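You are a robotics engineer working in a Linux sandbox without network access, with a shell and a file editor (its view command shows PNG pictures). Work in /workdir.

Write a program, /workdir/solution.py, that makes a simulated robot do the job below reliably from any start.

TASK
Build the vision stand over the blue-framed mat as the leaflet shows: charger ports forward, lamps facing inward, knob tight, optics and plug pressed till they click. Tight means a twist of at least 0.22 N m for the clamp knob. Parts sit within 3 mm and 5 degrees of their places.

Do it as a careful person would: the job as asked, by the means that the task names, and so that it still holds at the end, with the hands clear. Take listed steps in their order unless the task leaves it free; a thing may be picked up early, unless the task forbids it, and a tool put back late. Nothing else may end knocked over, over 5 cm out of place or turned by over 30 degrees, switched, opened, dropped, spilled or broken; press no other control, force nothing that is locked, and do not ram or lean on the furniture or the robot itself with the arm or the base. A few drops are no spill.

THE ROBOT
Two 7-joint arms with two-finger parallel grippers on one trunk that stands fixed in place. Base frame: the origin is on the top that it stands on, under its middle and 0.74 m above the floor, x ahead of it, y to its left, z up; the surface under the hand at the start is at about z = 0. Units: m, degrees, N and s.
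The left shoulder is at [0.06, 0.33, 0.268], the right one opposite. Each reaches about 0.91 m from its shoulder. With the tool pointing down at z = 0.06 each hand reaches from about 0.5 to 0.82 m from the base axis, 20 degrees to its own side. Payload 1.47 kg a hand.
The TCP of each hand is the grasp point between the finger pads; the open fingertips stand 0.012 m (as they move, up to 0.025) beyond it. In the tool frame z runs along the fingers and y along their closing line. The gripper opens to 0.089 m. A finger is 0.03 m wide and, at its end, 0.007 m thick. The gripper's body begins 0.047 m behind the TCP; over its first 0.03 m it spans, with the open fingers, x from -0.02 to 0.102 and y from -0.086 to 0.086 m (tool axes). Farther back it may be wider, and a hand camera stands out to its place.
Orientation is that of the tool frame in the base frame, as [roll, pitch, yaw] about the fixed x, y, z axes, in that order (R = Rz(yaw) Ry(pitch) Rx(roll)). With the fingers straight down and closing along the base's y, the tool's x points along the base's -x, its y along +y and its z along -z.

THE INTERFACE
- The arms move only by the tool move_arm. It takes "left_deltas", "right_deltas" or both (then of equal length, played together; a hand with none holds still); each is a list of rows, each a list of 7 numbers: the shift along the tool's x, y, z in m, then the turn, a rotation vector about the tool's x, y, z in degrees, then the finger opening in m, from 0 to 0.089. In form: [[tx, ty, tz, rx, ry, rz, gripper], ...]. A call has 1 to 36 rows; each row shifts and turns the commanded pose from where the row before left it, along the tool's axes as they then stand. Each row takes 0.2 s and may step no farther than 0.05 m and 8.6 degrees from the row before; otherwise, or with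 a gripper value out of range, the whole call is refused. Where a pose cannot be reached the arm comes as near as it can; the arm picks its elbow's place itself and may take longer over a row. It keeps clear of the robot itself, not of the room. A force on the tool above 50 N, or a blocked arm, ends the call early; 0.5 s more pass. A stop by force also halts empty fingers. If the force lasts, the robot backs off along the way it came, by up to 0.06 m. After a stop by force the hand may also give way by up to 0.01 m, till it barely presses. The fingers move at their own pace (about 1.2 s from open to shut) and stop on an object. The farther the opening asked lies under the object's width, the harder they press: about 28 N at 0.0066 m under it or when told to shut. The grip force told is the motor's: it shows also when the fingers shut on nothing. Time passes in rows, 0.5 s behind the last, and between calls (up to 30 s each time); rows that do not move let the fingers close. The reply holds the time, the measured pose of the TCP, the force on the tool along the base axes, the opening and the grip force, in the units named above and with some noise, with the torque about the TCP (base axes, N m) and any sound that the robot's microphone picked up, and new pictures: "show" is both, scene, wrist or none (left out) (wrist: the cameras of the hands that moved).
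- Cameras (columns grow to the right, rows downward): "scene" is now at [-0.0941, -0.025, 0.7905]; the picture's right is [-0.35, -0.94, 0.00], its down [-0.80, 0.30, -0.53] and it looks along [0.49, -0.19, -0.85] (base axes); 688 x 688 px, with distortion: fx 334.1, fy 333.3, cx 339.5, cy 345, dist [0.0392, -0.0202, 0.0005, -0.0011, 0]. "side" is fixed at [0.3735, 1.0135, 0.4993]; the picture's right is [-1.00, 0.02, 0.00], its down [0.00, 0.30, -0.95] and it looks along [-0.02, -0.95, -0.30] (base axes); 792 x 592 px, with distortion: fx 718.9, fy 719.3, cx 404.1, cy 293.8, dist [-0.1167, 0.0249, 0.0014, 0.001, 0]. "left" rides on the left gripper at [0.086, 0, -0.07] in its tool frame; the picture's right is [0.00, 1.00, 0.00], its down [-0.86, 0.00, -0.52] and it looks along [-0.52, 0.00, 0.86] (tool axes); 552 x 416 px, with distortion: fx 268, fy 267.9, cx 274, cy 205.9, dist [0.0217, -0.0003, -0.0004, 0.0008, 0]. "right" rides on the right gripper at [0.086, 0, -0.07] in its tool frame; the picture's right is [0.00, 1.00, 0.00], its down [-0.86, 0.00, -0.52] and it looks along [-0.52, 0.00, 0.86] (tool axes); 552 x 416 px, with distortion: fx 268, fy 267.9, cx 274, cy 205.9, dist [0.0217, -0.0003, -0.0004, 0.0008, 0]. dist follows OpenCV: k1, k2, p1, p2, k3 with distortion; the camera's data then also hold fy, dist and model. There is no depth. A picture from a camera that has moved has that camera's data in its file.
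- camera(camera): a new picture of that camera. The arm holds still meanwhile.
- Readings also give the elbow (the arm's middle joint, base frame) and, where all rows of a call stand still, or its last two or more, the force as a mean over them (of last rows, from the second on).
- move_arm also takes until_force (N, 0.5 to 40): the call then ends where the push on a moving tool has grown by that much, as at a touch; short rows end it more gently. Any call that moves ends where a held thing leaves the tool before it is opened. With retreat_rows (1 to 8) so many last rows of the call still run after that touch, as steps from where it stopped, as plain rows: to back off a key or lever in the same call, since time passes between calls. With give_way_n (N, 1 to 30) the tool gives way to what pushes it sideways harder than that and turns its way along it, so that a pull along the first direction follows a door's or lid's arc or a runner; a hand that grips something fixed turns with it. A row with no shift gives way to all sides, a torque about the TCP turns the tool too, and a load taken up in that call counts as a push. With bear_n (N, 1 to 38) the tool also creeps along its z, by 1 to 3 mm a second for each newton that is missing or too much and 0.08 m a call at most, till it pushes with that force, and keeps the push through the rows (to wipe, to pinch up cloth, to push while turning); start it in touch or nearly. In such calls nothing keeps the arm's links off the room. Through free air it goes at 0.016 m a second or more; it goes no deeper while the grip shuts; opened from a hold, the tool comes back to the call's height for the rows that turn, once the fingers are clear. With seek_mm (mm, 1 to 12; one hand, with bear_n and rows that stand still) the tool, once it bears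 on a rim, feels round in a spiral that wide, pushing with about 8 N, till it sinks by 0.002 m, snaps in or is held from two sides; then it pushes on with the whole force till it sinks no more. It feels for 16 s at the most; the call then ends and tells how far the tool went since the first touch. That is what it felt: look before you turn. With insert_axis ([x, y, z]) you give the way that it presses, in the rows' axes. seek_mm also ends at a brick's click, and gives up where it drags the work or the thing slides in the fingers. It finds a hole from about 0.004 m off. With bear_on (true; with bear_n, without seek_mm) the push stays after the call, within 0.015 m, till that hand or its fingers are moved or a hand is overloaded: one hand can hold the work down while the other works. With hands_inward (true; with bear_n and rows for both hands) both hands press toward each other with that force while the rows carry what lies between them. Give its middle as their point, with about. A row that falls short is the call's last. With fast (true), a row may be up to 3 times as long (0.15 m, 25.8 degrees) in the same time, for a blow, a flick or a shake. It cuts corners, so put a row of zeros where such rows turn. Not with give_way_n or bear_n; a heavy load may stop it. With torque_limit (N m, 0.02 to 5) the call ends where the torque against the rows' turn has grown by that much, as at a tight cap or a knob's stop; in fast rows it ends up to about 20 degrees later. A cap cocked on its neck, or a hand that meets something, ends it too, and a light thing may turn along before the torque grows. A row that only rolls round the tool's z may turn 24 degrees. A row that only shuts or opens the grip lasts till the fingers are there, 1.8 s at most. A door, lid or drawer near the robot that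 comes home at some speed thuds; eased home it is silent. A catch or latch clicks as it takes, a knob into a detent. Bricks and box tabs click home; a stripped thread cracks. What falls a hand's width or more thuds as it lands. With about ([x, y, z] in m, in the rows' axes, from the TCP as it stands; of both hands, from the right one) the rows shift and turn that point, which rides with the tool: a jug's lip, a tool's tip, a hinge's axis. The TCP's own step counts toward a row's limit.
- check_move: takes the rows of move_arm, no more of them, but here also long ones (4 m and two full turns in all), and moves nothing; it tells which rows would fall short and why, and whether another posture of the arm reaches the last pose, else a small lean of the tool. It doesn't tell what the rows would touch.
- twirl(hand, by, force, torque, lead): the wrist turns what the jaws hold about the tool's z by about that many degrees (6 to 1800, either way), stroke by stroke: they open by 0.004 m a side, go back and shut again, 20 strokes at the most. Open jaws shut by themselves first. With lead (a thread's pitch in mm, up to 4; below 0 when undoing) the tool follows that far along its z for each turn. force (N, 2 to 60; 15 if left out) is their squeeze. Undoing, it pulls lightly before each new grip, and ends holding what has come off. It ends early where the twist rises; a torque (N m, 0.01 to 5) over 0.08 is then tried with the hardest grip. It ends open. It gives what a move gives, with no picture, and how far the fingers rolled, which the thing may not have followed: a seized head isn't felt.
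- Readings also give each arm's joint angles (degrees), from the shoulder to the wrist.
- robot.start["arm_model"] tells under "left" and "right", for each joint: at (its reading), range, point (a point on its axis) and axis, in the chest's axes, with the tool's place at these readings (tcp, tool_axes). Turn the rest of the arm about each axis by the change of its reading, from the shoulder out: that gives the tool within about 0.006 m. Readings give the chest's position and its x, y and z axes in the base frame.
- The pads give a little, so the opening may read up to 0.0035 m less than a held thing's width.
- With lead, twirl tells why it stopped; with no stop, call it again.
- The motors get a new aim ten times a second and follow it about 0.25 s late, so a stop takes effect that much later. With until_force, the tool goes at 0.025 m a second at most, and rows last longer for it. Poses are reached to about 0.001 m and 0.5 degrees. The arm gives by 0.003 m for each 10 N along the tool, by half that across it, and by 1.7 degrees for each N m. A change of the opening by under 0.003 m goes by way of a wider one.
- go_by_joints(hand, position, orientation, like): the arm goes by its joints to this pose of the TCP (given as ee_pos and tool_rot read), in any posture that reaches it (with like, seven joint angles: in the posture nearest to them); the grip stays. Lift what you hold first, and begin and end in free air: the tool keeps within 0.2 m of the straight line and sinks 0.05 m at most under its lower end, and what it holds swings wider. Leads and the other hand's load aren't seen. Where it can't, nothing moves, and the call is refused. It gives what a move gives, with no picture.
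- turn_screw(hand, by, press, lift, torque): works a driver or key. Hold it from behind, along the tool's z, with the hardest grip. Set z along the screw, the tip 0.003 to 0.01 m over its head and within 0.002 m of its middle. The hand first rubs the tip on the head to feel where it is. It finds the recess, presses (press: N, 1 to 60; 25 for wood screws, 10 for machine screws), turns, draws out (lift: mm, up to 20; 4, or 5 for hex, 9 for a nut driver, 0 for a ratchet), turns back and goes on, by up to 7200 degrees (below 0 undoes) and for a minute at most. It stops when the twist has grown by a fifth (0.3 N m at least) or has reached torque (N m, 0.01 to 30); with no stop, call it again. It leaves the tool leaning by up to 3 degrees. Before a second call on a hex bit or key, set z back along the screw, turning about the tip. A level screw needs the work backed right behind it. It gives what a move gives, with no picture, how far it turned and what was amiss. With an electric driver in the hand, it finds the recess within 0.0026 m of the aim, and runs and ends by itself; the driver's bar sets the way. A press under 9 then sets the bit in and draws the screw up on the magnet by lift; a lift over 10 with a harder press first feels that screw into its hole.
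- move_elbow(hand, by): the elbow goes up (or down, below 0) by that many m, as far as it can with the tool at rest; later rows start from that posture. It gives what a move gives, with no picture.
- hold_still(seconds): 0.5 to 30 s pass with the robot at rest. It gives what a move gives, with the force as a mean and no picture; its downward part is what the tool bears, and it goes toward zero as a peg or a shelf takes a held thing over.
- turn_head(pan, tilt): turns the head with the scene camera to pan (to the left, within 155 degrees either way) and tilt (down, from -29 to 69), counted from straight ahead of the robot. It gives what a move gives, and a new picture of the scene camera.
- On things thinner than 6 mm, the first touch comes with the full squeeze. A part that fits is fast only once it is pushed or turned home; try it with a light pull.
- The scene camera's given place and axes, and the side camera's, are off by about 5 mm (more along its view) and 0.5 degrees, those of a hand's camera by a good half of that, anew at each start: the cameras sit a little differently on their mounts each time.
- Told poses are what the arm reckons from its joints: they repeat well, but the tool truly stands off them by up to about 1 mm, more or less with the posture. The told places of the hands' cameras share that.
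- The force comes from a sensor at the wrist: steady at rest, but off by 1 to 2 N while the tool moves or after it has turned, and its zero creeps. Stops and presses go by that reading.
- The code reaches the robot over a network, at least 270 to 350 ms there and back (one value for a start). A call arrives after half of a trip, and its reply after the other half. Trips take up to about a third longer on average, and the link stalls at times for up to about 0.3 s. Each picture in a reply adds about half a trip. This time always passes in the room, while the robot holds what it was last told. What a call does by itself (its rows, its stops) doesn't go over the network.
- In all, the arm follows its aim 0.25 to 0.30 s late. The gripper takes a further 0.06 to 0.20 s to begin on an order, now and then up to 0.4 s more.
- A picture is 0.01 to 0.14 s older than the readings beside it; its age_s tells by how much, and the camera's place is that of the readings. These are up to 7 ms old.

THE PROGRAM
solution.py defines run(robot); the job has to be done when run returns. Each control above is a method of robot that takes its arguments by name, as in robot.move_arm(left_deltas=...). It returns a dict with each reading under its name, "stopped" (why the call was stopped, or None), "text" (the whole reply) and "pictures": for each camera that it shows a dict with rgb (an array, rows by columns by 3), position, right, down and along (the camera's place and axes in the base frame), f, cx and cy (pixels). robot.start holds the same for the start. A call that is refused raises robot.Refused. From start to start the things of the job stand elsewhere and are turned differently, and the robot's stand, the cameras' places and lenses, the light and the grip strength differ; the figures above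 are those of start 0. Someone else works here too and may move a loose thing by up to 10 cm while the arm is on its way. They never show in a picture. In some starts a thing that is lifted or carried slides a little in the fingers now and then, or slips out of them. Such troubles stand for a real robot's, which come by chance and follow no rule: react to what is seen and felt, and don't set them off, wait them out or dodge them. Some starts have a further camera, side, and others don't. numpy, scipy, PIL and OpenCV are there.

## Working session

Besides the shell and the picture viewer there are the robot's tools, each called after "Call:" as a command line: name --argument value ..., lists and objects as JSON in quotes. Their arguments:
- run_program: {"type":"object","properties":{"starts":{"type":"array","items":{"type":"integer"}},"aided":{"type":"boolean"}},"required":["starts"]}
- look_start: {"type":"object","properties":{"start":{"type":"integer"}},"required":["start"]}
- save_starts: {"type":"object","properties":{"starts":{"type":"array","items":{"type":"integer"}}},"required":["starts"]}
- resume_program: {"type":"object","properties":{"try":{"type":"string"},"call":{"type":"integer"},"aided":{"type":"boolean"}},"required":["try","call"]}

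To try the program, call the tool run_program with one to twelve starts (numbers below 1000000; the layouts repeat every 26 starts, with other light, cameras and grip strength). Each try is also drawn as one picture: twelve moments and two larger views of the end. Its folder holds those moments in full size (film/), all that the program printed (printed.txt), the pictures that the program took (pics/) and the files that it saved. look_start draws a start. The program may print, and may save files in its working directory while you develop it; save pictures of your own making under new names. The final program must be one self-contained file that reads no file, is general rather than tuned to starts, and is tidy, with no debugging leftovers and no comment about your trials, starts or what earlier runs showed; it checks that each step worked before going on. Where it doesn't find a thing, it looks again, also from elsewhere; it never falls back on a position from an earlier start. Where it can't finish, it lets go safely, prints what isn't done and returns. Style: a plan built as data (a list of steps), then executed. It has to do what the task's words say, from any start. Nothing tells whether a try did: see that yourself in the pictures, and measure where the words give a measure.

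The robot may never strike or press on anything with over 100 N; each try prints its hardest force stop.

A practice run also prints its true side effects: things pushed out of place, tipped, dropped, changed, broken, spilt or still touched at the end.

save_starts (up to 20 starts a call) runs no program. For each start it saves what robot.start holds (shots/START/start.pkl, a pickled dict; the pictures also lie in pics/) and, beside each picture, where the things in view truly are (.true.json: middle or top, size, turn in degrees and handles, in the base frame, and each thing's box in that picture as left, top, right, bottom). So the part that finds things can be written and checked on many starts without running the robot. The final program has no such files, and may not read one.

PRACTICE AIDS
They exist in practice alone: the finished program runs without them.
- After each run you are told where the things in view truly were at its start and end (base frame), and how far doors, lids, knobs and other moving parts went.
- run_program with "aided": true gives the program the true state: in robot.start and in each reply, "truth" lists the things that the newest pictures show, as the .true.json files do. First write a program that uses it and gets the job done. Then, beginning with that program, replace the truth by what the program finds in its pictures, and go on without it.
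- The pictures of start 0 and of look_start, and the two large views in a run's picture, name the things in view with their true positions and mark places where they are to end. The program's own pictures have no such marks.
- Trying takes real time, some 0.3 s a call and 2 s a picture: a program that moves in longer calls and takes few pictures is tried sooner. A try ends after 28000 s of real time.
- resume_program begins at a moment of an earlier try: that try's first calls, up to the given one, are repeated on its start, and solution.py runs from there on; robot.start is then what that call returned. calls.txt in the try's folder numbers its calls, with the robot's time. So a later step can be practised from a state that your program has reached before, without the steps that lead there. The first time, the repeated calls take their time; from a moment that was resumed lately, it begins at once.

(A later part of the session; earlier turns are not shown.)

```bash
cd /workdir && cat src/00_geom.py src/10_kin.py; cat sl.sh ev.sh tr.sh mk.sh; cat dev/spy.py dev/quiet.py; ls runs | tail -8
```

```text
import gc
import heapq
import itertools
from collections import Counter
from contextlib import contextmanager, suppress
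from dataclasses import dataclass, field, replace
from functools import cache, cached_property, lru_cache

import cv2
import numpy as np
from scipy import ndimage
from scipy.spatial import cKDTree
from scipy.spatial.transform import Rotation

MM = 1e-3
EX, EY, EZ = np.eye(3)


# ---------------------------------------------------------------- geometry
# A pose is a 4 x 4 matrix. Lengths are in metres and angles in degrees.

def pose(position=(0, 0, 0), rotation=None):
    T = np.eye(4)
    T[:3, 3] = position
    if rotation is not None:
        T[:3, :3] = rotation
    return T


def shift(x=0.0, y=0.0, z=0.0):
    return pose((x, y, z))


def turn(axis, angle):
    return pose(rotation=cv2.Rodrigues(np.radians(angle) * np.asarray(axis, float))[0])


def inverse(T):
    return pose(-T[:3, :3].T @ T[:3, 3], T[:3, :3].T)


def apply(T, points):
    return np.asarray(points) @ T[:3, :3].T + T[:3, 3]


def unit(v):
    return v / np.maximum(np.linalg.norm(v, axis=-1, keepdims=True), 1e-12)


def nudge(step):
    """The pose for a small step: a shift, then a rotation vector in radians."""
    return pose(step[:3], cv2.Rodrigues(np.asarray(step[3:6], float))[0])


def step_of(T):
    return np.r_[T[:3, 3], Rotation.from_matrix(T[:3, :3]).as_rotvec()]


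def apart(A, B):
    """Distance and angle between two poses."""
    step = step_of(inverse(A) @ B)
    return np.linalg.norm(step[:3]), np.degrees(np.linalg.norm(step[3:]))


def close(A, B, distance, angle):
    return bool(np.all(np.less(apart(A, B), (distance, angle))))


def angle_between(a, b):
    return np.degrees(np.arccos(np.clip(unit(a) @ unit(b), -1, 1)))


def heading(v):
    return np.degrees(np.arctan2(v[1], v[0]))


def wrap(angle):
    return (angle + 180) % 360 - 180


def lattice(low, high, cell):
    """Points at z = 0 on a square grid between two corners."""
    return np.mgrid[low[0]:high[0]:cell, low[1]:high[1]:cell, 0:1].reshape(3, -1).T


# ---------------------------------------------------------------- kinematics

def spin(axis, radians):
    """Rotation matrices about the y or z axis for an array of angles."""
    c, s = np.cos(radians), np.sin(radians)
    i, j = {'y': (2, 0), 'z': (0, 1)}[axis]
    R = np.zeros(np.shape(radians) + (3, 3))
    R[..., 3 - i - j, 3 - i - j] = 1
    R[..., i, i], R[..., j, j], R[..., j, i], R[..., i, j] = c, c, s, -s
    return R


def transposed(R):
    return np.swapaxes(R, -1, -2)


class Chain:
    """One arm's joints, which turn about z, y, z, y, z, y, z when it stands straight up."""

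    def __init__(self, model, chest):
        T, points, axes = np.eye(4), [], []
        for point, axis, at in zip(np.array(model['point']), np.array(model['axis']), model['at']):
            points.append(apply(T, point))
            axes.append(T[:3, :3] @ axis)
            T = T @ pose(point) @ turn(unit(axis), -at) @ pose(-point)
        self.shoulder = points[0] + chest
        self.upper = (points[3] - points[0]) * [1, 0, 1]
        self.fore = (points[5] - points[3]) * [1, 0, 1]
        self.hand = (apply(T, model['tcp']) - points[5]) * [1, 0, 1]
        self.tool = np.round(T[:3, :3] @ np.array(model['tool_axes']).T)
        self.sign = np.sign(np.sum(axes, axis=1))
        self.low, self.high = np.array(model['range']).T

    def frames(self, q):
        """Origins (n, 7, 3) and axes (n, 7, 3, 3) of the links; the last is the tool."""
        q = np.radians(np.atleast_2d(q) * self.sign)
        R, axes = np.eye(3), []
        for i, name in enumerate('zyzyzyz'):
            R = R @ spin(name, q[:, i])
            axes.append(R)
        axes[6] = R @ self.tool
        shoulder = np.broadcast_to(self.shoulder, (len(q), 3))
        elbow = shoulder + axes[2] @ self.upper
        wrist = elbow + axes[3] @ self.fore
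        tcp = wrist + axes[5] @ self.hand
        return np.stack([shoulder] * 3 + [elbow, wrist, wrist, tcp], 1), np.stack(axes, 1)

    def forward(self, q):
        origins, axes = self.frames(q)
        return pose(origins[0, 6], axes[0, 6])

    def postures(self, T, step=5.0, margin=1.0):
        """All joint angles (n, 7) that put the tool at T, sampled along the last joint."""
        q7 = np.radians(np.arange(-175 + step / 2, 175, step))
        R6 = T[:3, :3] @ self.tool.T @ spin('z', -q7)
        reach = T[:3, 3] - R6 @ self.hand - self.shoulder
        a, b = np.linalg.norm(self.upper), np.linalg.norm(self.fore)
        bend = (np.sum(reach ** 2, 1) - a * a - b * b) / (2 * a * b)
        q4 = (np.arccos(np.clip(bend, -1, 1)) + np.arctan2(*self.upper[::2])
              - np.arctan2(*self.fore[::2]))
        at4 = spin('y', -q4) @ self.upper + self.fore
        at6 = np.einsum('nji,nj->ni', R6, reach)
        sine = -at6[:, 1] / np.where(abs(at4[:, 0]) < 1e-9, 1e-9, at4[:, 0])
        ok = np.flatnonzero((abs(bend) < 0.995) & (abs(sine) < 1))
        q5 = np.r_[np.arcsin(sine[ok]), np.pi - np.arcsin(sine[ok])]
        q4, q7, R6, at4, at6 = (v[np.r_[ok, ok]] for v in (q4, q7, R6, at4, at6))
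        q6 = np.arctan2(at4[:, 0] * np.cos(q5), at4[:, 2]) - np.arctan2(at6[:, 0], at6[:, 2])
        R3 = R6 @ spin('y', -q6) @ spin('z', -q5) @ spin('y', -q4)
        q1 = np.arctan2(R3[:, 1, 2], R3[:, 0, 2])
        q2 = np.arccos(np.clip(R3[:, 2, 2], -1, 1))
        q3 = np.arctan2(R3[:, 2, 1], -R3[:, 2, 0])
        q = np.r_[np.c_[q1, q2, q3, q4, q5, q6, q7],
                  np.c_[q1 + np.pi, -q2, q3 + np.pi, q4, q5, q6, q7]]
        q = wrap(np.degrees(q)) * self.sign
        q[:, 3] %= 360
        return q[np.all((q > self.low + margin) & (q < self.high - margin), 1)]

    def follow(self, q, T):
        """The joints after the tool has gone to T with the least joint motion, or None."""
        q = np.array(q, float)
        for _ in range(40):
            origins, axes = self.frames(q)
            origins, axes = origins[0], axes[0]
            error = np.r_[T[:3, 3] - origins[6], 0.3 * cv2.Rodrigues(T[:3, :3] @ axes[6].T)[0][:, 0]]
            size = np.linalg.norm(error)
            if size < 2e-4:
                return q
            about = axes[np.arange(7), :, [2, 1, 2, 1, 2, 1, 2]] * self.sign[:, None]
            J = np.c_[np.cross(about, origins[6] - origins), 0.3 * about].T
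            error *= min(1, 0.03 / size)
            for _ in range(2):
                change = np.degrees(J.T @ np.linalg.solve(J @ J.T + 1e-5 * np.eye(6), error))
                blocked = (q + change < self.low + 0.5) | (q + change > self.high - 0.5)
                if not blocked.any():
                    break
                J[:, blocked] = 0
            q = np.clip(q + change, self.low + 0.5, self.high - 0.5)
        return None


#!/bin/bash
# sl.sh run from to
sed -n "$2,$3p" runs/$1/log.txt | sed "s/np.float64//g; s/array//g; s/  */ /g; s/'insert_axis': \[[^]]*\]//; s/move_arm //; s/stops so far: [^N]*N//; s/; the commanded pose.*//; s/go_by_joints/J/; s/ M \[[^]]*\]//; s/{'show': 'wrist'}/PIC/; s/the force on the tool changed by as much as was asked/touch/" | grep -v "^ pic" | cut -c1-${W:-230}
#!/bin/bash
# ev.sh run from to : events only
awk -v a=$2 -v b=$3 'NR>=a&&NR<=b{print NR": "$0}' runs/$1/log.txt | grep -E "^[0-9]+: (STEP|TROUBLE|found|study|seated|FAILED|DROP|width|oriented${4:+|$4})" | sed "s/np.float64//g; s/array//g; s/  */ /g; s/; the commanded pose.*//; s/\(\.[0-9][0-9][0-9]\)[0-9]*/\1/g" | cut -c1-${W:-190}
#!/bin/bash
# tr.sh run pattern before after
grep -v "^    pic" runs/$1/log.txt | grep -E -B${3:-5} -A${4:-5} "$2" | sed "s/np.float64//g; s/array//g; s/  */ /g; s/'insert_axis': \[[^]]*\]//; s/move_arm //; s/stops so far: [^N]*N//; s/; the commanded pose.*//; s/go_by_joints/J/; s/ M \[[^]]*\]//; s/{'show': 'wrist'}/PIC/; s/(the readings are from after the stop)//; s/, approached as far as the arm can//; s/the force on the tool changed by as much as was asked/touch/" | cut -c1-${W:-260}
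#!/bin/bash
cd /workdir; cat src/*.py "$@" > solution.py; python3 -m py_compile solution.py; date
import time as _time, pickle as _pickle
np.set_printoptions(precision=2,suppress=True,linewidth=200)
_LOG=open('log.txt','w')
def log(*a): print(*a,file=_LOG,flush=True)
class Spy:
    def __init__(s,robot): s._r=robot; s.start=robot.start; s.Refused=robot.Refused; s.n=0; s.t0=_time.time(); s.truth=robot.start.get('truth'); s.last=robot.start; s.inside=0
    def __getattr__(s,name):
        def call(**kw):
            s.n+=1; t=_time.time()
            h=kw.get('hand') or kw.get('camera') or ('left' if 'left_deltas' in kw else 'right')
            opts={k:v for k,v in kw.items() if k not in('hand','camera','left_deltas','right_deltas','position','orientation','like')}
            rows=kw.get(h+'_deltas')
            head=f'  #{s.n} {name} {h[0]} '+(f'{len(rows)}r ' if rows else '')+(str(opts) if opts else '')
            try: o=getattr(s._r,name)(**kw)
            except s.Refused as e: log(head,'REFUSED',np.array(kw.get('like',[])),e); s.n-=1; raise
            s.inside+=_time.time()-t
            if 'truth' in o and o['truth']: s.truth=o['truth']
            notes=[l for l in o['text'].split('\n') if not l.startswith(('left_','right_','chest','head','clock','left joints allow','right joints allow','truth','taken'))]
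            if h+'_ee_pos' in o:
                s.last=o
                dq=' dq%.0f'%abs(np.array(kw['like'])-o[h+'_joint angles']).max()+' q'+str(np.round(o[h+'_joint angles']).astype(int)) if 'like' in kw else ''
                log(head,'t',o['clock'],'p',np.array(o[h+'_ee_pos'])*1000,'F',np.array(o[h+'_contact_force']),'M',np.array(o[h+'_ft_torque']),'w',round(o[h+'_gripper_width']*1000,1),o[h+'_grip_force'],dq,*notes)
            else: log(head,*[n[:300] for n in notes])
            return o
        return call
def slim(p):
    return dict(rgb=p.rgb,K=p.K,size=p.size,told=p.told,error=p.mount.error,spheres=p.spheres,hand=getattr(p,'hand',None),width=getattr(p,'width',None),tool=p.fingers.T if p.fingers else None,tag=getattr(p,'tag',None),q=getattr(p,'q',None),n=getattr(p,'n',None),extra=getattr(p,'extra',None))
import traceback as _tb, cProfile as _cp, resource as _res
_PF=open('p.pks','wb'); _N=[0]
def dump(**d): _pickle.dump(d,_PF); _PF.flush()
_pic=Arm.picture
def _picture(self,*a,**k):
    p=_pic(self,*a,**k); p.hand=self.name; p.width=self.width; p.q=self.q; p.n=self.robot.n; p.id=_N[0]; _N[0]+=1; dump(**slim(p),truth=self.robot.truth); log('    pic',p.id); return p
Arm.picture=_picture
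_cal=Bench.calibrate
def _calibrate(self,arm,pictures):
    ok=_cal(self,arm,pictures); dump(plate=self.plate.T,hand=arm.name,error=arm.mount.error); return ok
Bench.calibrate=_calibrate
def guarded(f):
    def run(robot):
        robot=Spy(robot); pr=_cp.Profile()
        if PROFILE: pr.enable()
        try: f(robot)
        except Exception as e: log(_tb.format_exc()); print('CRASH',repr(e)[:150])
        if PROFILE: pr.disable(); pr.dump_stats('prof')
        print(round(_time.time()-robot.t0),round(robot.inside),'cpu',round(_time.process_time()),'MB',_res.getrusage(0).ru_maxrss//1000,_time.strftime('%X'))
    return run
PROFILE=False
run=guarded(run)
def truth_near(robot,part):
    ts=[t for t in robot.truth or [] if part.kind.name.split()[-1] in t['name'].split()[-1]]
    if not ts: return ''
    t=min(ts,key=lambda t:np.linalg.norm(part.middle-t['centre'])); return 'TRUE',t['centre'],t['yaw'],t['tilt'],t['foot_top_z']
def truth_in_hand(robot,held,arm):
    t=truth_near(robot,held)
    return t and ('TRUE',np.round((np.array(t[1])-held.middle)@arm.T[:3,:3]*1e3,1),t[3])
def note(picture,tag,part):
    dump(id=picture.id,tag=tag,extra=[(part.kind.name,part.T)]); return ''


_print=print
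def print(*a,**k):
    if 'file' in k or not str(a[0]).startswith('While'): _print(*a,**k)
ATTEMPTS=14
032_start56
032_start57
033_start25
033_start31
033_start58
033_start59
033_start61
033_start69
```

```bash
cd /workdir && grep -n "go_by_joints l" runs/033_start59/log.txt | sed "s/  */ /g; s/ F \[[^]]*\]//; s/ M \[[^]]*\]//; s/go_by_joints//" | cut -c1-170 | tail -40; ./ev.sh 033_start59 600 800
```

```text
240: #159  l t 466.4 p [539.6 303.3 254.1] w 29.6 0.1 dq1 q[ -45 4 62 113 -34 72 -160]
241: #160  l t 469.2 p [404.3 73.5 418.4] w 29.6 0.1 dq2 q[ -71 46 137 117 -46 80 -116]
242: #161  l t 471.5 p [ 40.8 -135.7 230.7] w 29.6 0.0 dq2 q[ -18 46 111 140 -51 39 -172]
258: #169  l t 494.1 p [199.1 -57.8 231.1] w 62.0 22.8 dq6 q[ -51 9 127 121 -14 72 -113]
259: #170  l t 497.6 p [284.8 -68.2 127. ] w 62.0 22.0 dq0 q[ 50 27 20 98 -19 85 -14]
276: #180  l t 523.3 p [184.6 -67.9 233.5] w 76.0 0.0 dq4 q[ 48 -12 24 128 5 62 10]
280: #183  l t 529.2 p [212. 46.2 234.1] w 88.8 0.1 dq2 q[ 45 -31 16 143 7 67 87]
283: #185  l t 536.6 p [ 98.2 73.1 233.8] w 88.8 0.1 dq1 q[ 82 -43 -1 152 0 72 -157]
286: #187  l t 542.3 p [ 97. -2.8 482.8] w 88.8 0.1 dq2 q[ 87 -42 -1 119 -3 78 -49]
287: #188  l t 543.9 p [ 95. -64.9 232.8] w 88.8 0.1 dq3 q[ 86 -14 -1 131 0 62 -39]
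293: #190  l t 550.8 p [141.9 3.4 238.5] w 88.8 0.0 dq0 q[ 34 -33 36 140 20 70 44]
309: #198  l t 571.9 p [284.9 -54.5 141.8] w 50.4 23.6 dq6 q[ 29 2 30 130 -2 48 -29]
326: #208  l t 608.8 p [434.7 174.4 250.6] w 64.4 0.0 dq1 q[ 33 -14 -10 128 -3 65 11]
330: #211  l t 615.0 p [375. 274.5 250.1] w 88.8 0.0 dq0 q[ 12 -30 -1 141 -2 69 87]
333: #213  l t 622.3 p [274.2 214.4 250.6] w 88.8 0.0 dq1 q[ 44 -48 -12 151 -8 78 -157]
336: #215  l t 626.8 p [334.5 113.6 250.2] w 88.8 0.0 dq1 q[ 39 -25 -1 137 1 67 -67]
342: #217  l t 631.6 p [355.4 194.4 274.8] w 88.8 0.2 dq0 q[ 38 -30 -11 137 -6 74 -29]
358: #225  l t 650.8 p [285.4 37.5 178.3] w 16.0 23.3 dq2 q[ 56 -16 -3 142 -1 54 53]
375: #235  l t 678.3 p [414.2 23.2 232. ] w 30.0 0.1 dq2 q[-55 -21 88 115 22 69 149]
379: #238  l t 687.9 p [394.6 -91.3 231.8] w 88.8 0.0 dq1 q[ 19 16 36 100 -9 68 -87]
382: #240  l t 691.9 p [ 510.3 -111.6 232.5] w 88.8 0.0 dq1 q[ 44 32 1 73 0 74 -10]
385: #242  l t 696.0 p [529.1 3.9 232.2] w 88.8 0.1 dq4 q[ 47 20 -14 91 4 69 68]
391: #244  l t 716.2 p [472.8 -53.2 240. ] w 88.8 0.1 dq3 q[ 53 17 -2 95 -22 69 -132]
407: #252  l t 737.6 p [187.8 -69.5 182.6] w 54.0 23.3 dq3 q[ 5 -8 67 128 5 60 22]
408: #253  l REFUSED [-43.1 35.17 130.38 129.16 -26.86 79.94 91.94] it found no way there; nothing moved
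410: #254  l REFUSED [ 5.8 24.56 87.61 130.61 -31.44 52.76 147.49] it found no way there; nothing moved
412: #255  l t 751.1 p [467.5 75.2 387.9] w 54.0 22.8 dq1 q[-44 -25 65 102 14 76 115]
413: #256  l t 753.7 p [365.3 608.6 614.4] w 54.0 22.8 dq4 q[-80 -16 39 74 -15 96 137]
414: #257  l t 755.5 p [469. 254.1 615.5] w 54.0 23.0 dq1 q[-81 -22 72 57 3 108 127]
415: #258  l t 757.1 p [310.2 -54.2 557. ] w 54.0 23.4 dq1 q[-77 -27 101 40 21 122 117]
416: #259  l t 759.5 p [394. 336.9 585.3] w 54.0 22.8 dq5 q[-99 -41 66 62 -6 123 135]
417: #260  l t 761.5 p [ 85.7 365.1 655. ] w 54.0 23.3 dq0 q[-125 -63 24 86 -24 122 144]
418: #261  l t 764.2 p [ 2. 78.1 515.3] w 54.0 22.7 dq1 q[-150 -80 -15 108 -47 122 158]
419: #262  l t 766.0 p [121.9 -21.4 222.2] w 54.0 23.3 dq2 q[-175 -96 -53 132 -69 120 173]
420: #263  l t 767.9 p [ 59.5 -106.7 132.1] w 54.0 23.1 dq4 q[-171 -63 -83 127 -64 80 169]
429: #270  l t 791.4 p [109.3 -66.2 561.3] w 68.0 0.1 dq155 q[-120 45 -172 123 35 54 85]
766: #481  l t 1625.3 p [ 234.4 -131.2 360. ] w 68.0 0.0 dq1 q[-151 20 -148 121 26 52 70]
767: #482  l t 1628.3 p [ 342.2 -305.6 149.2] w 68.0 0.1 dq4 q[-126 -57 -151 49 -24 79 -25]
817: #516  l t 1879.9 p [ 386.1 -299.2 148.9] w 40.8 0.0 dq6 q[-129 -67 -138 33 -38 88 -166]
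833: #525  l t 1917.4 p [ 387.5 -300.1 149.5] w 35.2 22.2 dq3 q[-128 -67 -141 31 -35 88 -167]
616: seated [-0.95 -0.62 -2.22 0.03 -0.04 0. ] 0.75 True [398.14 -52.65 170.2 ] ('TRUE', [0.398, -0.055, 0.171], 42.0, 2, [0.165, 0.176]) 
617: STEP clamp knob 1.7 right 0 Grasp 0 60 [0. 0. 6.] Seat 0.0 0 0 MB417
632: width -0.8
655: seated [-1.7 -0.41 -1.63 -0. -0.02 0. ] 0.84 True [397.31 -54.14 186.19] ('TRUE', [0.397, -0.055, 0.186], 70.0, 0, [0.175, 0.197]) 
656: STEP purple pin 1.0 left 0 Grasp 0 75 [0. 0. 4.] Seat 0.0 0 0 MB417
659: TROUBLE the left arm has no clear way
660: STEP purple pin 0.7 right 0 Grasp 0 75 [0. 0. 4.] Seat 0.0 0 0 MB417
676: width -0.2
697: seated [ 0.05 0.09 -0.07 -0.01 -0.02 0. ] 0.76 True [348.3 -54.88 160.57] 
698: STEP ring light 7.5 right 0 Grasp -30 105 [-12.5 0. 0. ] Seat 0.0 0 0 MB430
710: width -1.2
738: seated [-0.5 0.59 -0.59 -0. -0.35 0.02] 0.85 True [284.41 -55.59 154.66] ('TRUE', [0.284, -0.055, 0.155], 116.0, 1, [0.141, 0.169]) 
740: STEP true 3.7 left 0 Grasp 0 285 [0. 0. 4.]
743: TROUBLE the left arm has no clear way
745: STEP true 3.7 left 0 Grasp 0 120 [0. 0. 4.]
746: TROUBLE the left arm has no clear way
748: STEP true 2.8 right 0 Grasp 0 120 [0. 0. 4.]
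763: STEP lens 2.7 left 0 Grasp 0 120 [0. 0. 4.] Seat 0.0 0 0 MB429
778: width -0.4
781: TROUBLE the left arm has no clear way
```

```bash
cd /workdir && W=200 ./tr.sh 033_start58 "passed its limit" 10 6; echo ------; W=200 ./tr.sh 033_start61 "passed its limit" 14 8
```

```text
 #81 l 1r t 231.2 p [ 65.6 104.3 156.8] F [ 0.2 -0.2 0.3] w 88.8 0.1 left hand out of reach: row 1 (row 1: the arm would meet the robot's body; short by 0.04 m and 0.0 degrees)
 #82 J l REFUSED [ -5.67 -53.59 57.84 143.49 -136.57 -78. -40.46] it found no way there; nothing moved
 #82 l 1r t 232.7 p [ 65.6 104.3 156.8] F [ 0.1 -0.2 0.2] w 88.8 0.1 left hand out of reach: row 1 (row 1: the arm would meet the robot's body; short by 0.04 m and 0.0 degrees)
 #83 J l REFUSED [ -5.67 -53.59 57.84 143.49 -136.57 -78. -40.46] it found no way there; nothing moved
 #83 l 1r t 234.3 p [ 65.6 104.3 156.8] F [0.2 0. 0.2] w 88.8 0.0 left hand out of reach: row 1 (row 1: the arm would meet the robot's body; short by 0.04 m and 0.0 degrees)
 #84 J r t 236.9 p [ 206. -657.6 289.3] F [-1.1 -0.8 -0.9] w 88.8 0.0 dq0 q[-79 -19 13 124 1 80 -31]
 #85 J r t 238.6 p [ 425.4 -439.8 220.5] F [-1.1 -0.5 -0.8] w 88.8 0.0 dq2 q[-48 -8 30 124 3 75 -64]
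 #86 J r t 241.1 p [ 392.6 -112.8 165.1] F [-0.2 -0.1 -0.8] w 88.8 0.0 dq6 q[-20 4 50 123 5 70 -96]
 #87 J r REFUSED [ 18.02 15.48 59.79 121.9 7.65 65.35 -129.5 ] it found no way there; nothing moved
 #87 r 12r t 246.1 p [136.1 81.7 145.2] F [33.1 -1.6 -2.3] w 88.3 0.0 right hand out of reach: row 12 (row 12: the arm would meet the other arm; short by 0.021 m and 4.0 degrees)
 #88 r 3r t 247.8 p [135.9 31.7 146.9] F [1. 0.6 0. ] w 88.8 0.2  stopped in row 3 (right hand): the force on the tool passed its limit at 50 N 
study black peg 3 [(0.64)] [0. 0.] 0 [77.96 76.83 14.73] ('TRUE', [0.078, 0.076, 0.015], 40.0, 0, [0.0, 0.03])
STEP radio plug 9.8 right 0 Grasp -15 150 [ 0. 0. 10.] Spare None 0 0 MB371
 #89 J r REFUSED [-12.17 69.18 102.04 122.26 -37.69 89.43 -86.7 ] it found no way there; nothing moved
 #89 r 2r t 279.4 p [136.8 32.2 186.9] F [0.8 1.2 0. ] w 88.8 0.1 
 #90 J r t 281.4 p [436.1 56.3 279.3] F [-0.6 -0.1 -0.6] w 88.8 0.0 dq2 q[-27 58 95 94 -31 79 -43] 
 #91 J r t 286.2 p [ 137. -159.4 240.5] F [-1.2 -0.7 -0.7] w 88.8 0.0 dq0 q[-75 76 143 156 -21 91 105] 
------
width -0.2
 #150 l 4r {'until_force': 15} t 446.6 p [421.2 205. 53.9] F [ 0.1 -0.1 -0.3] w 15.8 25.1 
 #151 l 6r t 448.8 p [421.1 202.9 139.5] F [ 0.1 -0.2 -0.1] w 15.8 24.8 
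 #152 J l t 450.9 p [421.8 203.3 240.4] F [ 0. 0.1 -0.4] w 15.8 25.0 dq2 q[-31 -25 44 132 18 67 -99]
 #153 J l t 453.6 p [301.3 106.6 125.1] F [0.3 0. 0. ] w 15.8 25.2 dq2 q[-44 4 88 133 -3 70 -22]
 #154 J l t 456.4 p [219.7 8. 245.1] F [-0.1 0. -0.1] w 15.8 24.7 dq2 q[-59 35 132 134 -27 73 57]
 #155 J l t 458.1 p [220.4 7.8 144.9] F [0.3 0.4 0. ] w 15.8 25.5 dq2 q[-56 27 121 145 -29 54 57]
 #156 l 6r t 460.2 p [221.5 8.2 78. ] F [-0.1 0. 0. ] w 15.8 25.1 
 #157 l 1r PIC t 461.5 p [221.4 8.2 78.2] F [ 0. -0.1 0.1] w 15.8 25.1 
held (([-0.38, 0.15, 0.05]), (-0.6), (0.83)) (([-1.09, 0.17, 0.64]), (-2.5), (0.79)) ('TRUE', ([ 0.5, -0.6, -0.3]), 0) 
host [-0.79 0.58 -0.11 -0.03 -0.02 0.49] 0.91
 #158 l 5r t 463.9 p [219.8 7.8 60.4] F [-0.1 0. 0.1] w 15.8 24.9 
 #159 l 18r {'until_force': 4} t 466.6 p [219.9 8.9 53.1] F [-0.2 -0.1 -0.1] w 15.8 24.5 stopped in row 8 (left hand): touch
short [-0.23 0.69 9.24]
 #160 l 5r {'bear_n': 8, 'seek_mm': 4, } t 476.2 p [219.8 9.1 41.7] F [ 0. -0.6 0.7] w 15.8 25.3 the left tool went since the first touch: [-0.0001, 0.0007, -0.0014]  stopped in row 5 (left hand): the
short [-0.33 0.93 -2.18]
 #161 l 3r t 478.1 p [219.8 9.1 41.7] F [ 0.2 0.1 -0.1] w 29.7 0.1 
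 #162 l 3r t 479.8 p [220.3 9.3 87.5] F [ 0. -0.1 -0.1] w 29.7 0.1 
 #163 l 1r PIC t 480.9 p [220.2 9.4 87.2] F [ 0.1 -0.1 -0.1] w 29.7 0.0 
 #164 l 10r t 484.1 p [220.9 7.2 243.6] F [ 0.2 -0.2 -0.2] w 29.7 0.1 
seated [-0.2 0.54 -0.67 -0. 0.03 -0. ] 0.79 True [221.79 6.65 19.33] ('TRUE', [0.223, 0.007, 0.019], -114.0, 0, [0.004, 0.034]) 
 #165 J l t 486.5 p [220.7 7.7 343.4] F [ 0.2 0. -0.1] w 29.7 0.1 dq1 q[-58 35 138 120 -22 88 55] 
 #166 J l t 488.9 p [389.3 486.5 241. ] F [ 0.3 -0.5 0.1] w 29.7 0.0 dq3 q[-90 5 72 112 -11 94 28] 
```

```bash
cd /workdir && W=210 ./sl.sh 033_start58 88 112; echo -----; W=210 ./sl.sh 033_start59 404 432; echo ----; grep -n "passed its limit" runs/033_start61/log.txt | cut -c1-700; cat runs/033_start61/printed.txt; cat src/30_robot.py
```

```text
 #69 J l t 179.5 p [325.2 385.7 297.8] F [-0.7 -0.2 0.2] w 88.8 0.0 dq1 q[-30 -42 12 140 10 83 9]
 #70 J l t 182.2 p [ 75.2 102.2 223.1] F [-0.7 -0.4 0.1] w 88.8 0.0 dq0 q[ 52 -54 25 155 21 81 17]
 #71 l 1r PIC t 183.2 p [ 75.6 102.1 223.2] F [-0.6 -0.4 0.2] w 88.8 0.1 
found 18 [('clamp collar', (0.75), ([487., 20., 5.]), 0), ('column', (0.74), ([ 513., -431., 84.]), 0), ('clamp knob', (0.72), ([192., -46., 11.]), 0), ('camera', (0.72), ([ 407., -422., 19.]), 0), ('part nest'
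 #72 J l t 215.8 p [341.6 -20.1 431.8] F [-0.4 0.1 0. ] w 88.8 0.0 dq1 q[ 18 -48 33 147 -47 17 -27]
 #73 J l t 218.4 p [ 188.2 -105.8 295.6] F [ 0. -0.1 -0.2] w 88.8 0.2 dq3 q[ 7 -49 48 148 -88 -25 -37]
 #74 J l t 220.4 p [ 65.9 104.8 142.7] F [ 0. -0.2 0.6] w 88.8 0.0 dq3 q[ -7 -52 65 149 -130 -70 -43]
 #75 l 1r PIC t 221.4 p [ 66. 104.5 142.7] F [ 0.1 -0.5 0. ] w 88.8 0.0 
 #76 J l REFUSED [ -5.92 -53.56 59.55 145.14 -135.13 -76. -41.27] it found no way there; nothing moved
 #76 l 1r t 223.5 p [ 65.6 104.2 157. ] F [ 0.2 -0.1 0.2] w 88.8 0.1 left hand out of reach, approached as far as the arm can: row 1 (row 1: the arm would meet the robot's body; short by 0.026 m and 0.0 degrees
 #77 J l REFUSED [ -5.59 -53.68 57.76 143.48 -136.57 -77.99 -40.47] it found no way there; nothing moved
 #77 l 1r t 225.0 p [ 65.6 104.3 156.8] F [-0.1 0. 0.4] w 88.8 0.0 left hand out of reach, approached as far as the arm can: row 1 (row 1: the arm would meet the robot's body; short by 0.04 m and 0.0 degrees)
 #78 J l REFUSED [ -5.67 -53.59 57.84 143.49 -136.57 -78. -40.46] it found no way there; nothing moved
 #78 l 1r t 226.6 p [ 65.6 104.3 156.8] F [ 0.1 -0.3 0.2] w 88.8 0.1 left hand out of reach, approached as far as the arm can: row 1 (row 1: the arm would meet the robot's body; short by 0.04 m and 0.0 degrees)
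 #79 J l REFUSED [ -5.67 -53.59 57.84 143.49 -136.57 -78. -40.46] it found no way there; nothing moved
 #79 l 1r t 228.1 p [ 65.6 104.3 156.8] F [ 0.2 -0.3 0.4] w 88.8 0.1 left hand out of reach, approached as far as the arm can: row 1 (row 1: the arm would meet the robot's body; short by 0.04 m and 0.0 degrees)
 #80 J l REFUSED [ -5.67 -53.59 57.84 143.49 -136.57 -78. -40.46] it found no way there; nothing moved
 #80 l 1r t 229.7 p [ 65.6 104.3 156.8] F [ 0.2 -0.4 0.1] w 88.8 0.1 left hand out of reach, approached as far as the arm can: row 1 (row 1: the arm would meet the robot's body; short by 0.04 m and 0.0 degrees)
 #81 J l REFUSED [ -5.67 -53.59 57.84 143.49 -136.57 -78. -40.46] it found no way there; nothing moved
 #81 l 1r t 231.2 p [ 65.6 104.3 156.8] F [ 0.2 -0.2 0.3] w 88.8 0.1 left hand out of reach, approached as far as the arm can: row 1 (row 1: the arm would meet the robot's body; short by 0.04 m and 0.0 degrees)
 #82 J l REFUSED [ -5.67 -53.59 57.84 143.49 -136.57 -78. -40.46] it found no way there; nothing moved
 #82 l 1r t 232.7 p [ 65.6 104.3 156.8] F [ 0.1 -0.2 0.2] w 88.8 0.1 left hand out of reach, approached as far as the arm can: row 1 (row 1: the arm would meet the robot's body; short by 0.04 m and 0.0 degrees)
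 #83 J l REFUSED [ -5.67 -53.59 57.84 143.49 -136.57 -78. -40.46] it found no way there; nothing moved
-----
width 0.0
 #250 l 3r {'until_force': 15} t 730.4 p [474.4 -52.7 53.4] F [-0.1 -0.2 -0.4] w 54.0 23.1 
 #251 l 7r t 732.8 p [473.5 -54.2 140.1] F [ 0.1 -0.4 -0.4] w 54.0 23.1 
 #252 J l t 737.6 p [187.8 -69.5 182.6] F [ 4.6 -2. 0.1] w 54.0 23.3 dq3 q[ 5 -8 67 128 5 60 22]
 #253 J l REFUSED [-43.1 35.17 130.38 129.16 -26.86 79.94 91.94] it found no way there; nothing moved
 #253 l 9r t 740.7 p [156.1 -14.4 266.9] F [ 5. -2.4 0.3] w 54.0 22.9 
 #254 J l REFUSED [ 5.8 24.56 87.61 130.61 -31.44 52.76 147.49] it found no way there; nothing moved
 #254 l 10r t 744.0 p [ 58.8 -107.2 133.6] F [ 4.6 -2.1 0.6] w 54.0 22.8 
 #255 J l t 751.1 p [467.5 75.2 387.9] F [ 3.6 -1.7 0.8] w 54.0 22.8 dq1 q[-44 -25 65 102 14 76 115]
 #256 J l t 753.7 p [365.3 608.6 614.4] F [ 0.9 -1.9 0.6] w 54.0 22.8 dq4 q[-80 -16 39 74 -15 96 137]
 #257 J l t 755.5 p [469. 254.1 615.5] F [ 2.5 -1.6 0.8] w 54.0 23.0 dq1 q[-81 -22 72 57 3 108 127]
 #258 J l t 757.1 p [310.2 -54.2 557. ] F [ 4.2 -2.1 0.7] w 54.0 23.4 dq1 q[-77 -27 101 40 21 122 117]
 #259 J l t 759.5 p [394. 336.9 585.3] F [ 1. -2. -0.3] w 54.0 22.8 dq5 q[-99 -41 66 62 -6 123 135]
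 #260 J l t 761.5 p [ 85.7 365.1 655. ] F [-1.9 -1.6 -0.8] w 54.0 23.3 dq0 q[-125 -63 24 86 -24 122 144]
 #261 J l t 764.2 p [ 2. 78.1 515.3] F [-3.7 -0.4 -0.6] w 54.0 22.7 dq1 q[-150 -80 -15 108 -47 122 158]
 #262 J l t 766.0 p [121.9 -21.4 222.2] F [-3.7 0.9 -0.2] w 54.0 23.3 dq2 q[-175 -96 -53 132 -69 120 173]
 #263 J l t 767.9 p [ 59.5 -106.7 132.1] F [-3.9 0.3 0.2] w 54.0 23.1 dq4 q[-171 -63 -83 127 -64 80 169]
 #264 l 7r t 770.2 p [ 59.5 -139.7 64.1] F [-3.5 0.5 0. ] w 54.0 22.6 
 #265 l 1r PIC t 771.4 p [ 59.4 -139.4 64.4] F [-3.5 0.5 -0.2] w 54.0 22.6 
held (([-0.17, 0.21, -0.34]), (0.7), (0.85)) (([ 0.27, 0.22, -1.04]), (1.2), (0.84)) ('TRUE', ([-1.2, 0.7, -1.2]), 91) 
 #266 l 3r t 773.2 p [ 58. -140.7 51.9] F [-3.5 0.8 0.1] w 54.0 22.8 
 #267 l 16r {'until_force': 2.5} t 777.3 p [ 58.7 -140.4 31.2] F [-0.3 0.2 0.3] w 54.0 22.6 stopped in row 16 (left hand): touch
 #268 l 3r t 779.2 p [ 59. -139.5 31.2] F [-0.3 0. 0. ] w 68.0 0.0 
 #269 l 20r t 784.9 p [ 59.1 -71.1 232.6] F [-0.5 0.3 -0.2] w 68.0 0.0 
 #270 J l t 791.4 p [109.3 -66.2 561.3] F [ 0.8 -1.4 -2.2] w 68.0 0.1 dq155 q[-120 45 -172 123 35 54 85]
 #271 J r t 812.9 p [ 319.6 -403.9 242.8] F [ 1.8 -2.2 -1.1] w 88.8 0.1 dq1 q[-42 -34 15 142 17 82 -78]
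 #272 J r t 815.5 p [ 98.2 -123.8 137. ] F [ 0.2 -0.8 -0.4] w 88.8 0.0 dq2 q[ 32 -37 29 161 33 77 -157]
 #273 r 1r PIC t 816.6 p [ 98.5 -123.6 137.5] F [ 0.4 -0.7 0.1] w 88.8 0.1 
----
241:  #160 move_arm l 5r {'bear_n': 8, 'seek_mm': 4, 'insert_axis': [-0.007347774812038516, -0.0024472677759281324, 0.9999700100931749]} t 476.2 p [219.8   9.1  41.7] F [ 0.  -0.6  0.7] M [ 0.    0.02 -0.01] w 15.8 25.3  the left tool went since the first touch: [-0.0001, 0.0007, -0.0014] stops so far: 1, the hardest at 50 N stopped in row 5 (left hand): the force on the tool passed its limit at 50 N (the readings are from after the stop); the commanded pose is now the measured one
The vision stand is built.
1975 1470 cpu 289 MB 543 14:54:09
# ---------------------------------------------------------------- the robot's own shape

OPEN = 0.089
DOWN = pose(rotation=np.diag([-1.0, 1.0, -1.0]))
HAND_CAMERA = shift(0.086, 0, -0.0695) @ turn(EY, -31.16) @ turn(EZ, 90)
PAD_WIDTH, PAD_LENGTH, PAD_THICKNESS = 30.5, 41, 7

# Capsules along the arm: link, both ends in that link's axes, radius; mm.
LIMBS = [
    (0, (0, 0, -230), (0, 0, 0), 50), (0, (0, 0, 0), (0, 65, 0), 46),
    (1, (0, 68, 0), (0, 68, 105), 44), (1, (0, 68, 105), (0, 0, 105), 44),
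    (1, (0, 0, 105), (0, 0, 215), 44),
    (2, (0, 0, 215), (52, 0, 293), 43), (2, (52, 0, 293), (52, -62, 293), 42),
    (3, (0, -66, 0), (-78, -66, 60), 40), (3, (-78, -66, 60), (-78, 0, 60), 40),
    (3, (-78, 0, 60), (-78, 0, 185), 40),
    (4, (0, 0, -157), (0, -52, -85), 31), (4, (0, -52, -85), (0, -50, 0), 35),
    (5, (0, -30, 0), (0, 0, 0), 38), (5, (0, 0, 0), (-76, 0, 0), 38),
    (5, (-76, 0, -12), (-76, 0, 90), 40),
    (6, (2, -16, -125), (5, -24, -70), 34), (6, (2, 16, -125), (5, 24, -70), 34),
    (6, (-35, 0, -110), (-35, 0, -90), 21), (6, (55, 0, -108), (91, 0, -83), 20),
]
MAST_POLE = ((-15, 0, 90), (-160, 0, 740), 25)
HEAD = ((-160, 0, 740), (-130, 0, 800), 90)
MAST_FOOT = Shape(rod(104, 0, 40, 'any', (-16, 0)), Prism((80, 68), 40, 72, 'any', (-16, 0)),
                  Prism((190, 54), 72, 92, 'any', (-23, 0)), spacing=4)
ARM_FOOT = Shape(rod(128, 0, 12, 'any'), rod(100, 12, 170, 'any'),
                 Prism((60, 56), 12, 50, 'any', (-70, 0)), spacing=4)


def beads(first, last, radius):
    """A capsule given in mm, as spheres (n, 4)."""
    count = 1 + int(np.ceil(np.linalg.norm(np.subtract(last, first)) / (0.8 * radius)))
    return np.linspace((*first, radius), (*last, radius), count) * MM


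MAST_BEADS = np.r_[beads(*MAST_POLE), beads(*HEAD)]
LIMB_BEADS = np.vstack([beads(*limb[1:]) for limb in LIMBS])
LIMB_LINKS = np.concatenate([[limb[0]] * len(beads(*limb[1:])) for limb in LIMBS])


def tip_reach(width):
    """How far the fingertips stand beyond the TCP; they swing forward as they close."""
    link, inset = 55 * MM, 9 * MM
    ahead = np.sqrt(link ** 2 - (np.array([width, OPEN]) / 2 - inset) ** 2)
    return 12 * MM + ahead[0] - ahead[1]


def finger_prisms(width):
    """Both pads, then the fingers' backs and their links, in the tool's axes."""
    half, tip = width / MM / 2, tip_reach(width) / MM
    # Width, from and to how far behind the tip, from and to how far out of the pad's face.
    pieces = [(PAD_WIDTH, 0, PAD_LENGTH, 0, PAD_THICKNESS), (18, 10, 42, 6, 14), (26, 40, 54, 0, 20),
              (28, 50, 62, -10, 28), (14, 58, 70, 5, 36), (14, 66, 92, 10, 48 - half / 7)]
    return [Prism((across, outer - inner), tip - back, tip - front, 'dark',
                  (0, side * (half + (inner + outer) / 2)))
            for across, front, back, inner, outer in pieces for side in (1, -1)]


@lru_cache(40)
def fingers_shape(width):
    return Shape(*finger_prisms(width))


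@lru_cache(40)
def gripper_shape(width):
    return Shape(*finger_prisms(width),
                 Prism((54, 108), -85, -46, 'any', (6, 0), 12), Prism((74, 104), -155, -85, 'any', corner=20),
                 Prism((28, 32), -122, -79, 'any', (-37, 0)), Prism((38, 30), -102, -63, 'any', (91, 0)),
                 Prism((40, 14), -128, -88, 'any', (56, 0)), spacing=5)
```

```bash
cd /workdir && grep -n "STEP\|TROUBLE\|^short\|^study\|^found" runs/033_start31/log.txt | sed "s/np.float64//g; s/array//g; s/  */ /g" | awk -F: '$1>380' | cut -c1-170 | head -70; cat src/36_kit.py | sed -n 1,99p
```

```text
396:study part nest 4 [(0.75)] [0. 0.02] 0 [ 187.38 -285.48 7.47] ('TRUE', [0.187, -0.284, 0.008], 87.0, 0, [0.0, 0.016])
397:STEP part nest 4.7 left 0 Grasp 30 270 [ 0. 0. -6.] Seat -0.0 0 0 MB420
414:short [0. 0.12]
429:short [-0.5 0.04 2.57]
431:short [-1.1 0.34 -0.73]
455:study charger 4 [(0.74)] [0. 0.02] 0 [ 134. -193.1 15.22] ('TRUE', [0.134, -0.192, 0.015], -111.0, 0, [0.0, 0.03])
456:STEP charger 1.0 left 0 Grasp -15 270 [0. 0. 0.] Seat 0.0 0 0 MB418
473:short [0. 0.31]
486:short [-0.52 0.16 7.49]
488:short [-0.13 -0.74 -0.51]
509:study side lamp 4 [(0.68)] [0. 0.16] 0 [ 224.99 -154.56 31.8 ] ('TRUE', [0.225, -0.155, 0.032], 96.0, 0, [0.0, 0.064])
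510:STEP side lamp 1.9 left 0 Grasp 0 0 [ 0. 0. 10.] Seat 0.0 0 0 MB441
522:short [0. 0.42]
535:short [-0.37 -0.4 9.95]
537:short [-1.17 0.2 -1.05]
563:study side lamp 4 [(0.63), (0.63)] [0. 1.13] 82 [303.19 216.59 14.49] ('TRUE', [0.303, 0.218, 0.015], -2.0, 82, [-0.005, 0.035])
564:STEP side lamp 15.8 left 0 Grasp 60 90 [ 0. 0. -2.] Spare None 82 0 MB442
582:short [0.01 0.27]
583:TROUBLE the fingers did not get round the side lamp
604:study side lamp 4 [(0.63), (0.63)] [0. 0.65] 82 [303.2 216.45 14.52] ('TRUE', [0.303, 0.218, 0.015], -2.0, 82, [-0.005, 0.035])
605:STEP side lamp 17.2 left 0 Grasp 60 90 [ 0. 0. -2.] Spare None 82 0 MB461
623:short [0.01 0.25]
624:TROUBLE the fingers did not get round the side lamp
645:study side lamp 4 [(0.64), (0.64)] [0. 0.64] 82 [303.19 216.51 14.6 ] ('TRUE', [0.303, 0.218, 0.015], -2.0, 82, [-0.005, 0.035])
646:STEP side lamp 19.2 left 0 Grasp -75 270 [ 0. 0. -2.] Spare None 82 90 MB493
664:short [0.01 0.26]
665:TROUBLE the fingers did not get round the side lamp
686:study side lamp 4 [(0.64), (0.64)] [0. 0.71] 82 [303.23 216.51 14.69] ('TRUE', [0.303, 0.218, 0.015], -2.0, 82, [-0.005, 0.035])
687:STEP side lamp 20.7 left 0 Grasp -75 270 [ 0. 0. -2.] Spare None 82 90 MB537
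705:short [0.01 0.21]
706:TROUBLE the fingers did not get round the side lamp
727:study side lamp 4 [(0.63), (0.63)] [0. 0.59] 82 [303.13 216.62 14.62] ('TRUE', [0.303, 0.218, 0.015], -2.0, 82, [-0.005, 0.035])
728:STEP side lamp 16.2 left 0 Grasp -45 270 [ 2.5 0. -4. ] Spare None 82 0 MB583
746:short [0.01 0.27]
747:TROUBLE the fingers did not get round the side lamp
768:study side lamp 4 [(0.63), (0.63)] [0. 0.91] 82 [303.21 216.62 14.58] ('TRUE', [0.303, 0.218, 0.015], -2.0, 82, [-0.005, 0.035])
769:STEP side lamp 21.9 left 0 Grasp 75 90 [ 0. 0. -2.] Spare None 82 90 MB619
787:short [0.01 0.4 ]
788:TROUBLE the fingers did not get round the side lamp
809:study side lamp 4 [(0.65), (0.65)] [0. 0.93] 82 [303.02 216.55 14.7 ] ('TRUE', [0.303, 0.218, 0.015], -2.0, 82, [-0.005, 0.035])
810:STEP side lamp 22.2 left 0 Grasp -75 270 [ 0. 0. -2.] Spare None 82 90 MB671
828:short [0.01 0.2 ]
829:TROUBLE the fingers did not get round the side lamp
850:study side lamp 4 [(0.63), (0.63)] [0. 0.65] 82 [303.12 216.62 14.67] ('TRUE', [0.303, 0.218, 0.015], -2.0, 82, [-0.005, 0.035])
851:STEP side lamp 17.7 left 0 Grasp -45 270 [ 2.5 0. -4. ] Spare None 82 0 MB711
869:short [0. 0.17]
870:TROUBLE the fingers did not get round the side lamp
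891:study side lamp 4 [(0.64), (0.64)] [0. 0.97] 82 [303.17 216.34 14.57] ('TRUE', [0.303, 0.218, 0.015], -2.0, 82, [-0.005, 0.035])
892:STEP side lamp 23.4 left 0 Grasp 75 90 [ 0. 0. -2.] Spare None 82 90 MB757
910:short [0.01 0.43]
911:TROUBLE the fingers did not get round the side lamp
932:study side lamp 4 [(0.63), (0.63)] [0. 0.66] 82 [303.2 216.57 14.36] ('TRUE', [0.303, 0.218, 0.015], -2.0, 82, [-0.005, 0.035])
933:STEP side lamp 19.4 left 0 Grasp 45 90 [-2.5 0. -4. ] Spare None 82 0 MB803
944:TROUBLE the side lamp is not where it was
964:found 4 [('side lamp', (0.26), ([331., 55., 47.]), 0), ('radio plug', (0.3), ([324., 321., 8.]), 90)]
983:study side lamp 4 [(0.09)] [0. 0.56] 0 [331.79 52.24 44.63] ('TRUE', [0.335, 0.038, 0.036], -90.0, 0, [0.004, 0.068])
1043:found 11 [('radio plug', (0.34), ([333., 320., 11.]), 100), ('side lamp', (0.28), ([290., 256., 27.]), 114)]
1064:study side lamp 4 [(0.33), (0.66)] [ 0.04 177.27] 82 [303.14 216.34 14.66] ('TRUE', [0.303, 0.218, 0.015], -2.0, 82, [-0.005, 0.035])
1065:STEP side lamp 24.1 left 0 Grasp 75 90 [ 0. 0. -2.] Spare None 82 90 MB979
1082:TROUBLE the left arm has no clear way
1083:STEP side lamp 25.0 right 0 Grasp -90 270 [0. 0. 0.] Spare None 82 90 MB979
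1108:TROUBLE the right arm has no clear way
1110:STEP side lamp 21.3 right 0 Grasp 90 90 [0. 0. 0.] Spare None 82 90 MB979
1122:short [0.01 0.48]
1123:TROUBLE the fingers did not get round the side lamp
1139:study side lamp 4 [(0.64), (0.64)] [0. 0.37] 82 [303.16 216.53 14.63] ('TRUE', [0.303, 0.218, 0.015], -2.0, 82, [-0.005, 0.035])
1140:STEP side lamp 30.0 right 0 Grasp -90 270 [0. 0. 0.] Spare None 82 90 MB979
1153:short [0.01 0.6 ]
1154:TROUBLE the fingers did not get round the side lamp
@dataclass(eq=False)
class Kind:
    """A kind of part. Its shape stands on z = 0, turned as it is in the finished stand."""
    name: str
    colour: str
    sides: int  # In how many turns about its upright axis it is the same; 0 if it is round.
    handle: Prism  # Where the pads may bear on it.
    shape: Shape

    @cached_property
    def patch(self):
        """The points that show the kind's colour."""
        points, normals, colours = self.shape.skin
        return points[(colours == self.colour) & (normals[:, 2] > -0.5)]

    def attitudes(self, tilts):
        """Rotations that cover the ways in which the part can lie at these tilts."""
        step = 15 if self.shape.radius > 0.035 else 30
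        period = 360 // self.sides if self.sides else 1
        return np.array([turn(EZ, yaw) @ turn(EY, tilt) @ turn(EZ, roll) for tilt in tilts
                         for yaw in range(0, 360 if tilt % 180 else period, step)
                         for roll in range(0, period if tilt % 180 else 1, 30)])


PEGS = {colour: Kind(f'{colour} peg', colour, 0, rod(16, 12, 29.5), Shape(
    rod(8, 0, 12, 'grey'), rod(16, 12, 29.5, colour), spacing=1.5)) for colour in PEG_HOLES}
NEST = Kind('part nest', 'dark', 2, Prism((62, 60), 0, 16), Shape(
    Prism((62, 60), 0, 16, 'dark'), Prism((53, 55), 8, 16), rod(8.2, 0, 8, at=(18, 0)), rod(8.2, 0, 8, at=(-18, 0))))
CHARGER = Kind('charger', 'white', 1, Prism((50, 52), 4, 30, corner=7), Shape(
    Prism((50, 52), 0, 4, 'grey', corner=7), Prism((50, 52), 4, 26.5, 'blue', corner=7),
    Prism((50, 52), 26.5, 30, 'white', corner=7),
    prints=[Prism((6, 30), 29, 31, 'print', (3, 0)), Prism((4, 16), 29, 31, 'print', (-7, 0)),
            *(Prism((2, 8), 6, 21, 'print', (-25, y)) for y in (-10, 10))]))
LAMP_WINDOW = Prism((47, 0.4), 43.7, 60.3, 'grey', (0, 7.9))
LAMP = Kind('side lamp', 'orange', 1, Prism((54, 16), 40.3, 63.7, corner=1.5), Shape(
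    Prism((16, 10), 0, 12, 'any'), Prism((20, 13.6), 12, 40.6, 'dark', corner=1),
    Prism((53.8, 15.6), 40.6, 63.3, 'orange', corner=1.5), LAMP_WINDOW, prints=[LAMP_WINDOW]))
COLUMN = Kind('column', 'line', 4, Prism((30, 30), 100, 129.7), Shape(
    Prism((30, 30), 0, 129.7, 'grey'), Prism((30.2, 6), 2, 128, 'line'), Prism((6, 30.2), 2, 128, 'line'),
    Prism((20, 20), 129.7, 146.5, 'grey'), rod(7.6, 146.5, 168.5, 'any')))
BOOM = Kind('camera arm', 'blue', 1, Prism((40, 39.4), 0, 11.2, at=(-40, 0)), Shape(
    Prism((65.4, 65.4), 0, 11.2, 'blue', (-113, 0)), Prism((61, 39.2), 0, 11.2, 'blue', (-50, 0)),
    Prism((39.4, 39.4), 0, 18.2, 'blue'), rod(51.6, 0, 11.2, at=(-113, 0)), rod(12.4, 0, 11.2, at=(-48, 0)),
    Prism((21.8, 21.8), 0, 18.2)))
COLLAR = Kind('clamp collar', 'brass', 0, rod(26, 0, 10), Shape(
    rod(26, 0, 10, 'brass'), rod(9.2, 0, 10), rod(12.6, 0, 1), rod(12.6, 9, 10), spacing=1.5))
KNOB = Kind('clamp knob', 'red', 0, rod(34, 5, 22), Shape(
    rod(28, 0, 5, 'red'), rod(34, 5, 22, 'red'), rod(8.6, 0, 22), spacing=1.5))
PIN = Kind('purple pin', 'purple', 0, rod(17, 16, 37.5), Shape(
    rod(12, 0, 16, 'brass'), rod(17, 16, 24, 'purple'), rod(17, 24, 29, 'brass'), rod(17, 29, 37.5, 'purple'),
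    spacing=1.5))
RING = Kind('ring light', 'white', 0, rod(58, 15.5, 27), Shape(
    rod(50, 0, 15.5, 'grey'), rod(58, 15.5, 18.5, 'grey'), rod(58, 18.5, 24, 'dark'), rod(58, 24, 27, 'white'),
    rod(31, 0, 27)))
LENS = Kind('lens', 'dark', 0, rod(36, 22, 36), Shape(
    rod(30, 0, 12, 'dark'), rod(30, 12, 14.5, 'grey'), rod(30, 14.5, 22, 'dark'), rod(36, 22, 36, 'dark'),
    rod(25, 36, 41.7, 'grey')))
CAMERA = Kind('camera', 'yellow', 0, rod(44, 6, 37), Shape(
    rod(44, 0, 6, 'dark'), rod(44, 6, 14, 'yellow'), rod(44, 14, 18, 'dark'), rod(44, 18, 37, 'yellow'),
    rod(11.5, 25, 37), rod(26, 0, 6)))
PLUG = Kind('radio plug', 'green', 0, rod(14, 19, 33), Shape(
    rod(10, 0, 9, 'grey'), rod(16, 9, 19, 'grey'), rod(14, 19, 33, 'green'), rod(10.4, 33, 35, 'green'), spacing=1.5))
# The kinds whose outline does not tell which way round they are.
TWO_FACED = NEST, CHARGER, LAMP
# The kinds that make up the stack at the end of the camera arm.
OPTICS = RING, LENS, CAMERA, PLUG


# ---------------------------------------------------------------- the plan

@dataclass(eq=False)
class Step:
    """One step of the leaflet: a part goes straight down to its seat on its host."""
    kind: Kind
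    host: Kind | None  # None is the base plate.
    seat: tuple  # x, y and z in mm, then the turn in degrees, in the host's frame.
    depth: float  # How many mm above its seat the part can first meet the host.
    finish: str = 'rest'


PLAN = [
    *(Step(PEGS[colour], None, (*hole, -12, 0), 12) for colour, hole in PEG_HOLES.items()),
    Step(NEST, None, (0, 0, 0, 0), 4.5),
    Step(CHARGER, NEST, (0, 0, 8, 0), 8),
    Step(LAMP, None, (0, 93, -12, 180), 12),
    Step(LAMP, None, (0, -93, -12, 0), 12),
    Step(COLUMN, None, (113, 0, 0, 0), 41.5),
    Step(BOOM, COLUMN, (0, 0, 130, 0), 17),
    Step(COLLAR, COLUMN, (0, 0, 149, 0), 20),
    Step(KNOB, COLUMN, (0, 0, 159, 0), 10, 'screw'),
    Step(PIN, BOOM, (-48, 0, -4, 0), 16, 'click'),
    Step(RING, BOOM, (-113, 0, -4.7, 0), 15.5, 'click'),
    Step(LENS, RING, (0, 0, 5, 0), 22, 'click'),
    Step(CAMERA, LENS, (0, 0, 36, 0), 6, 'click'),
    Step(PLUG, CAMERA, (0, 0, 28, 0), 9, 'click'),
]
KIT = [step.kind for step in PLAN]
```

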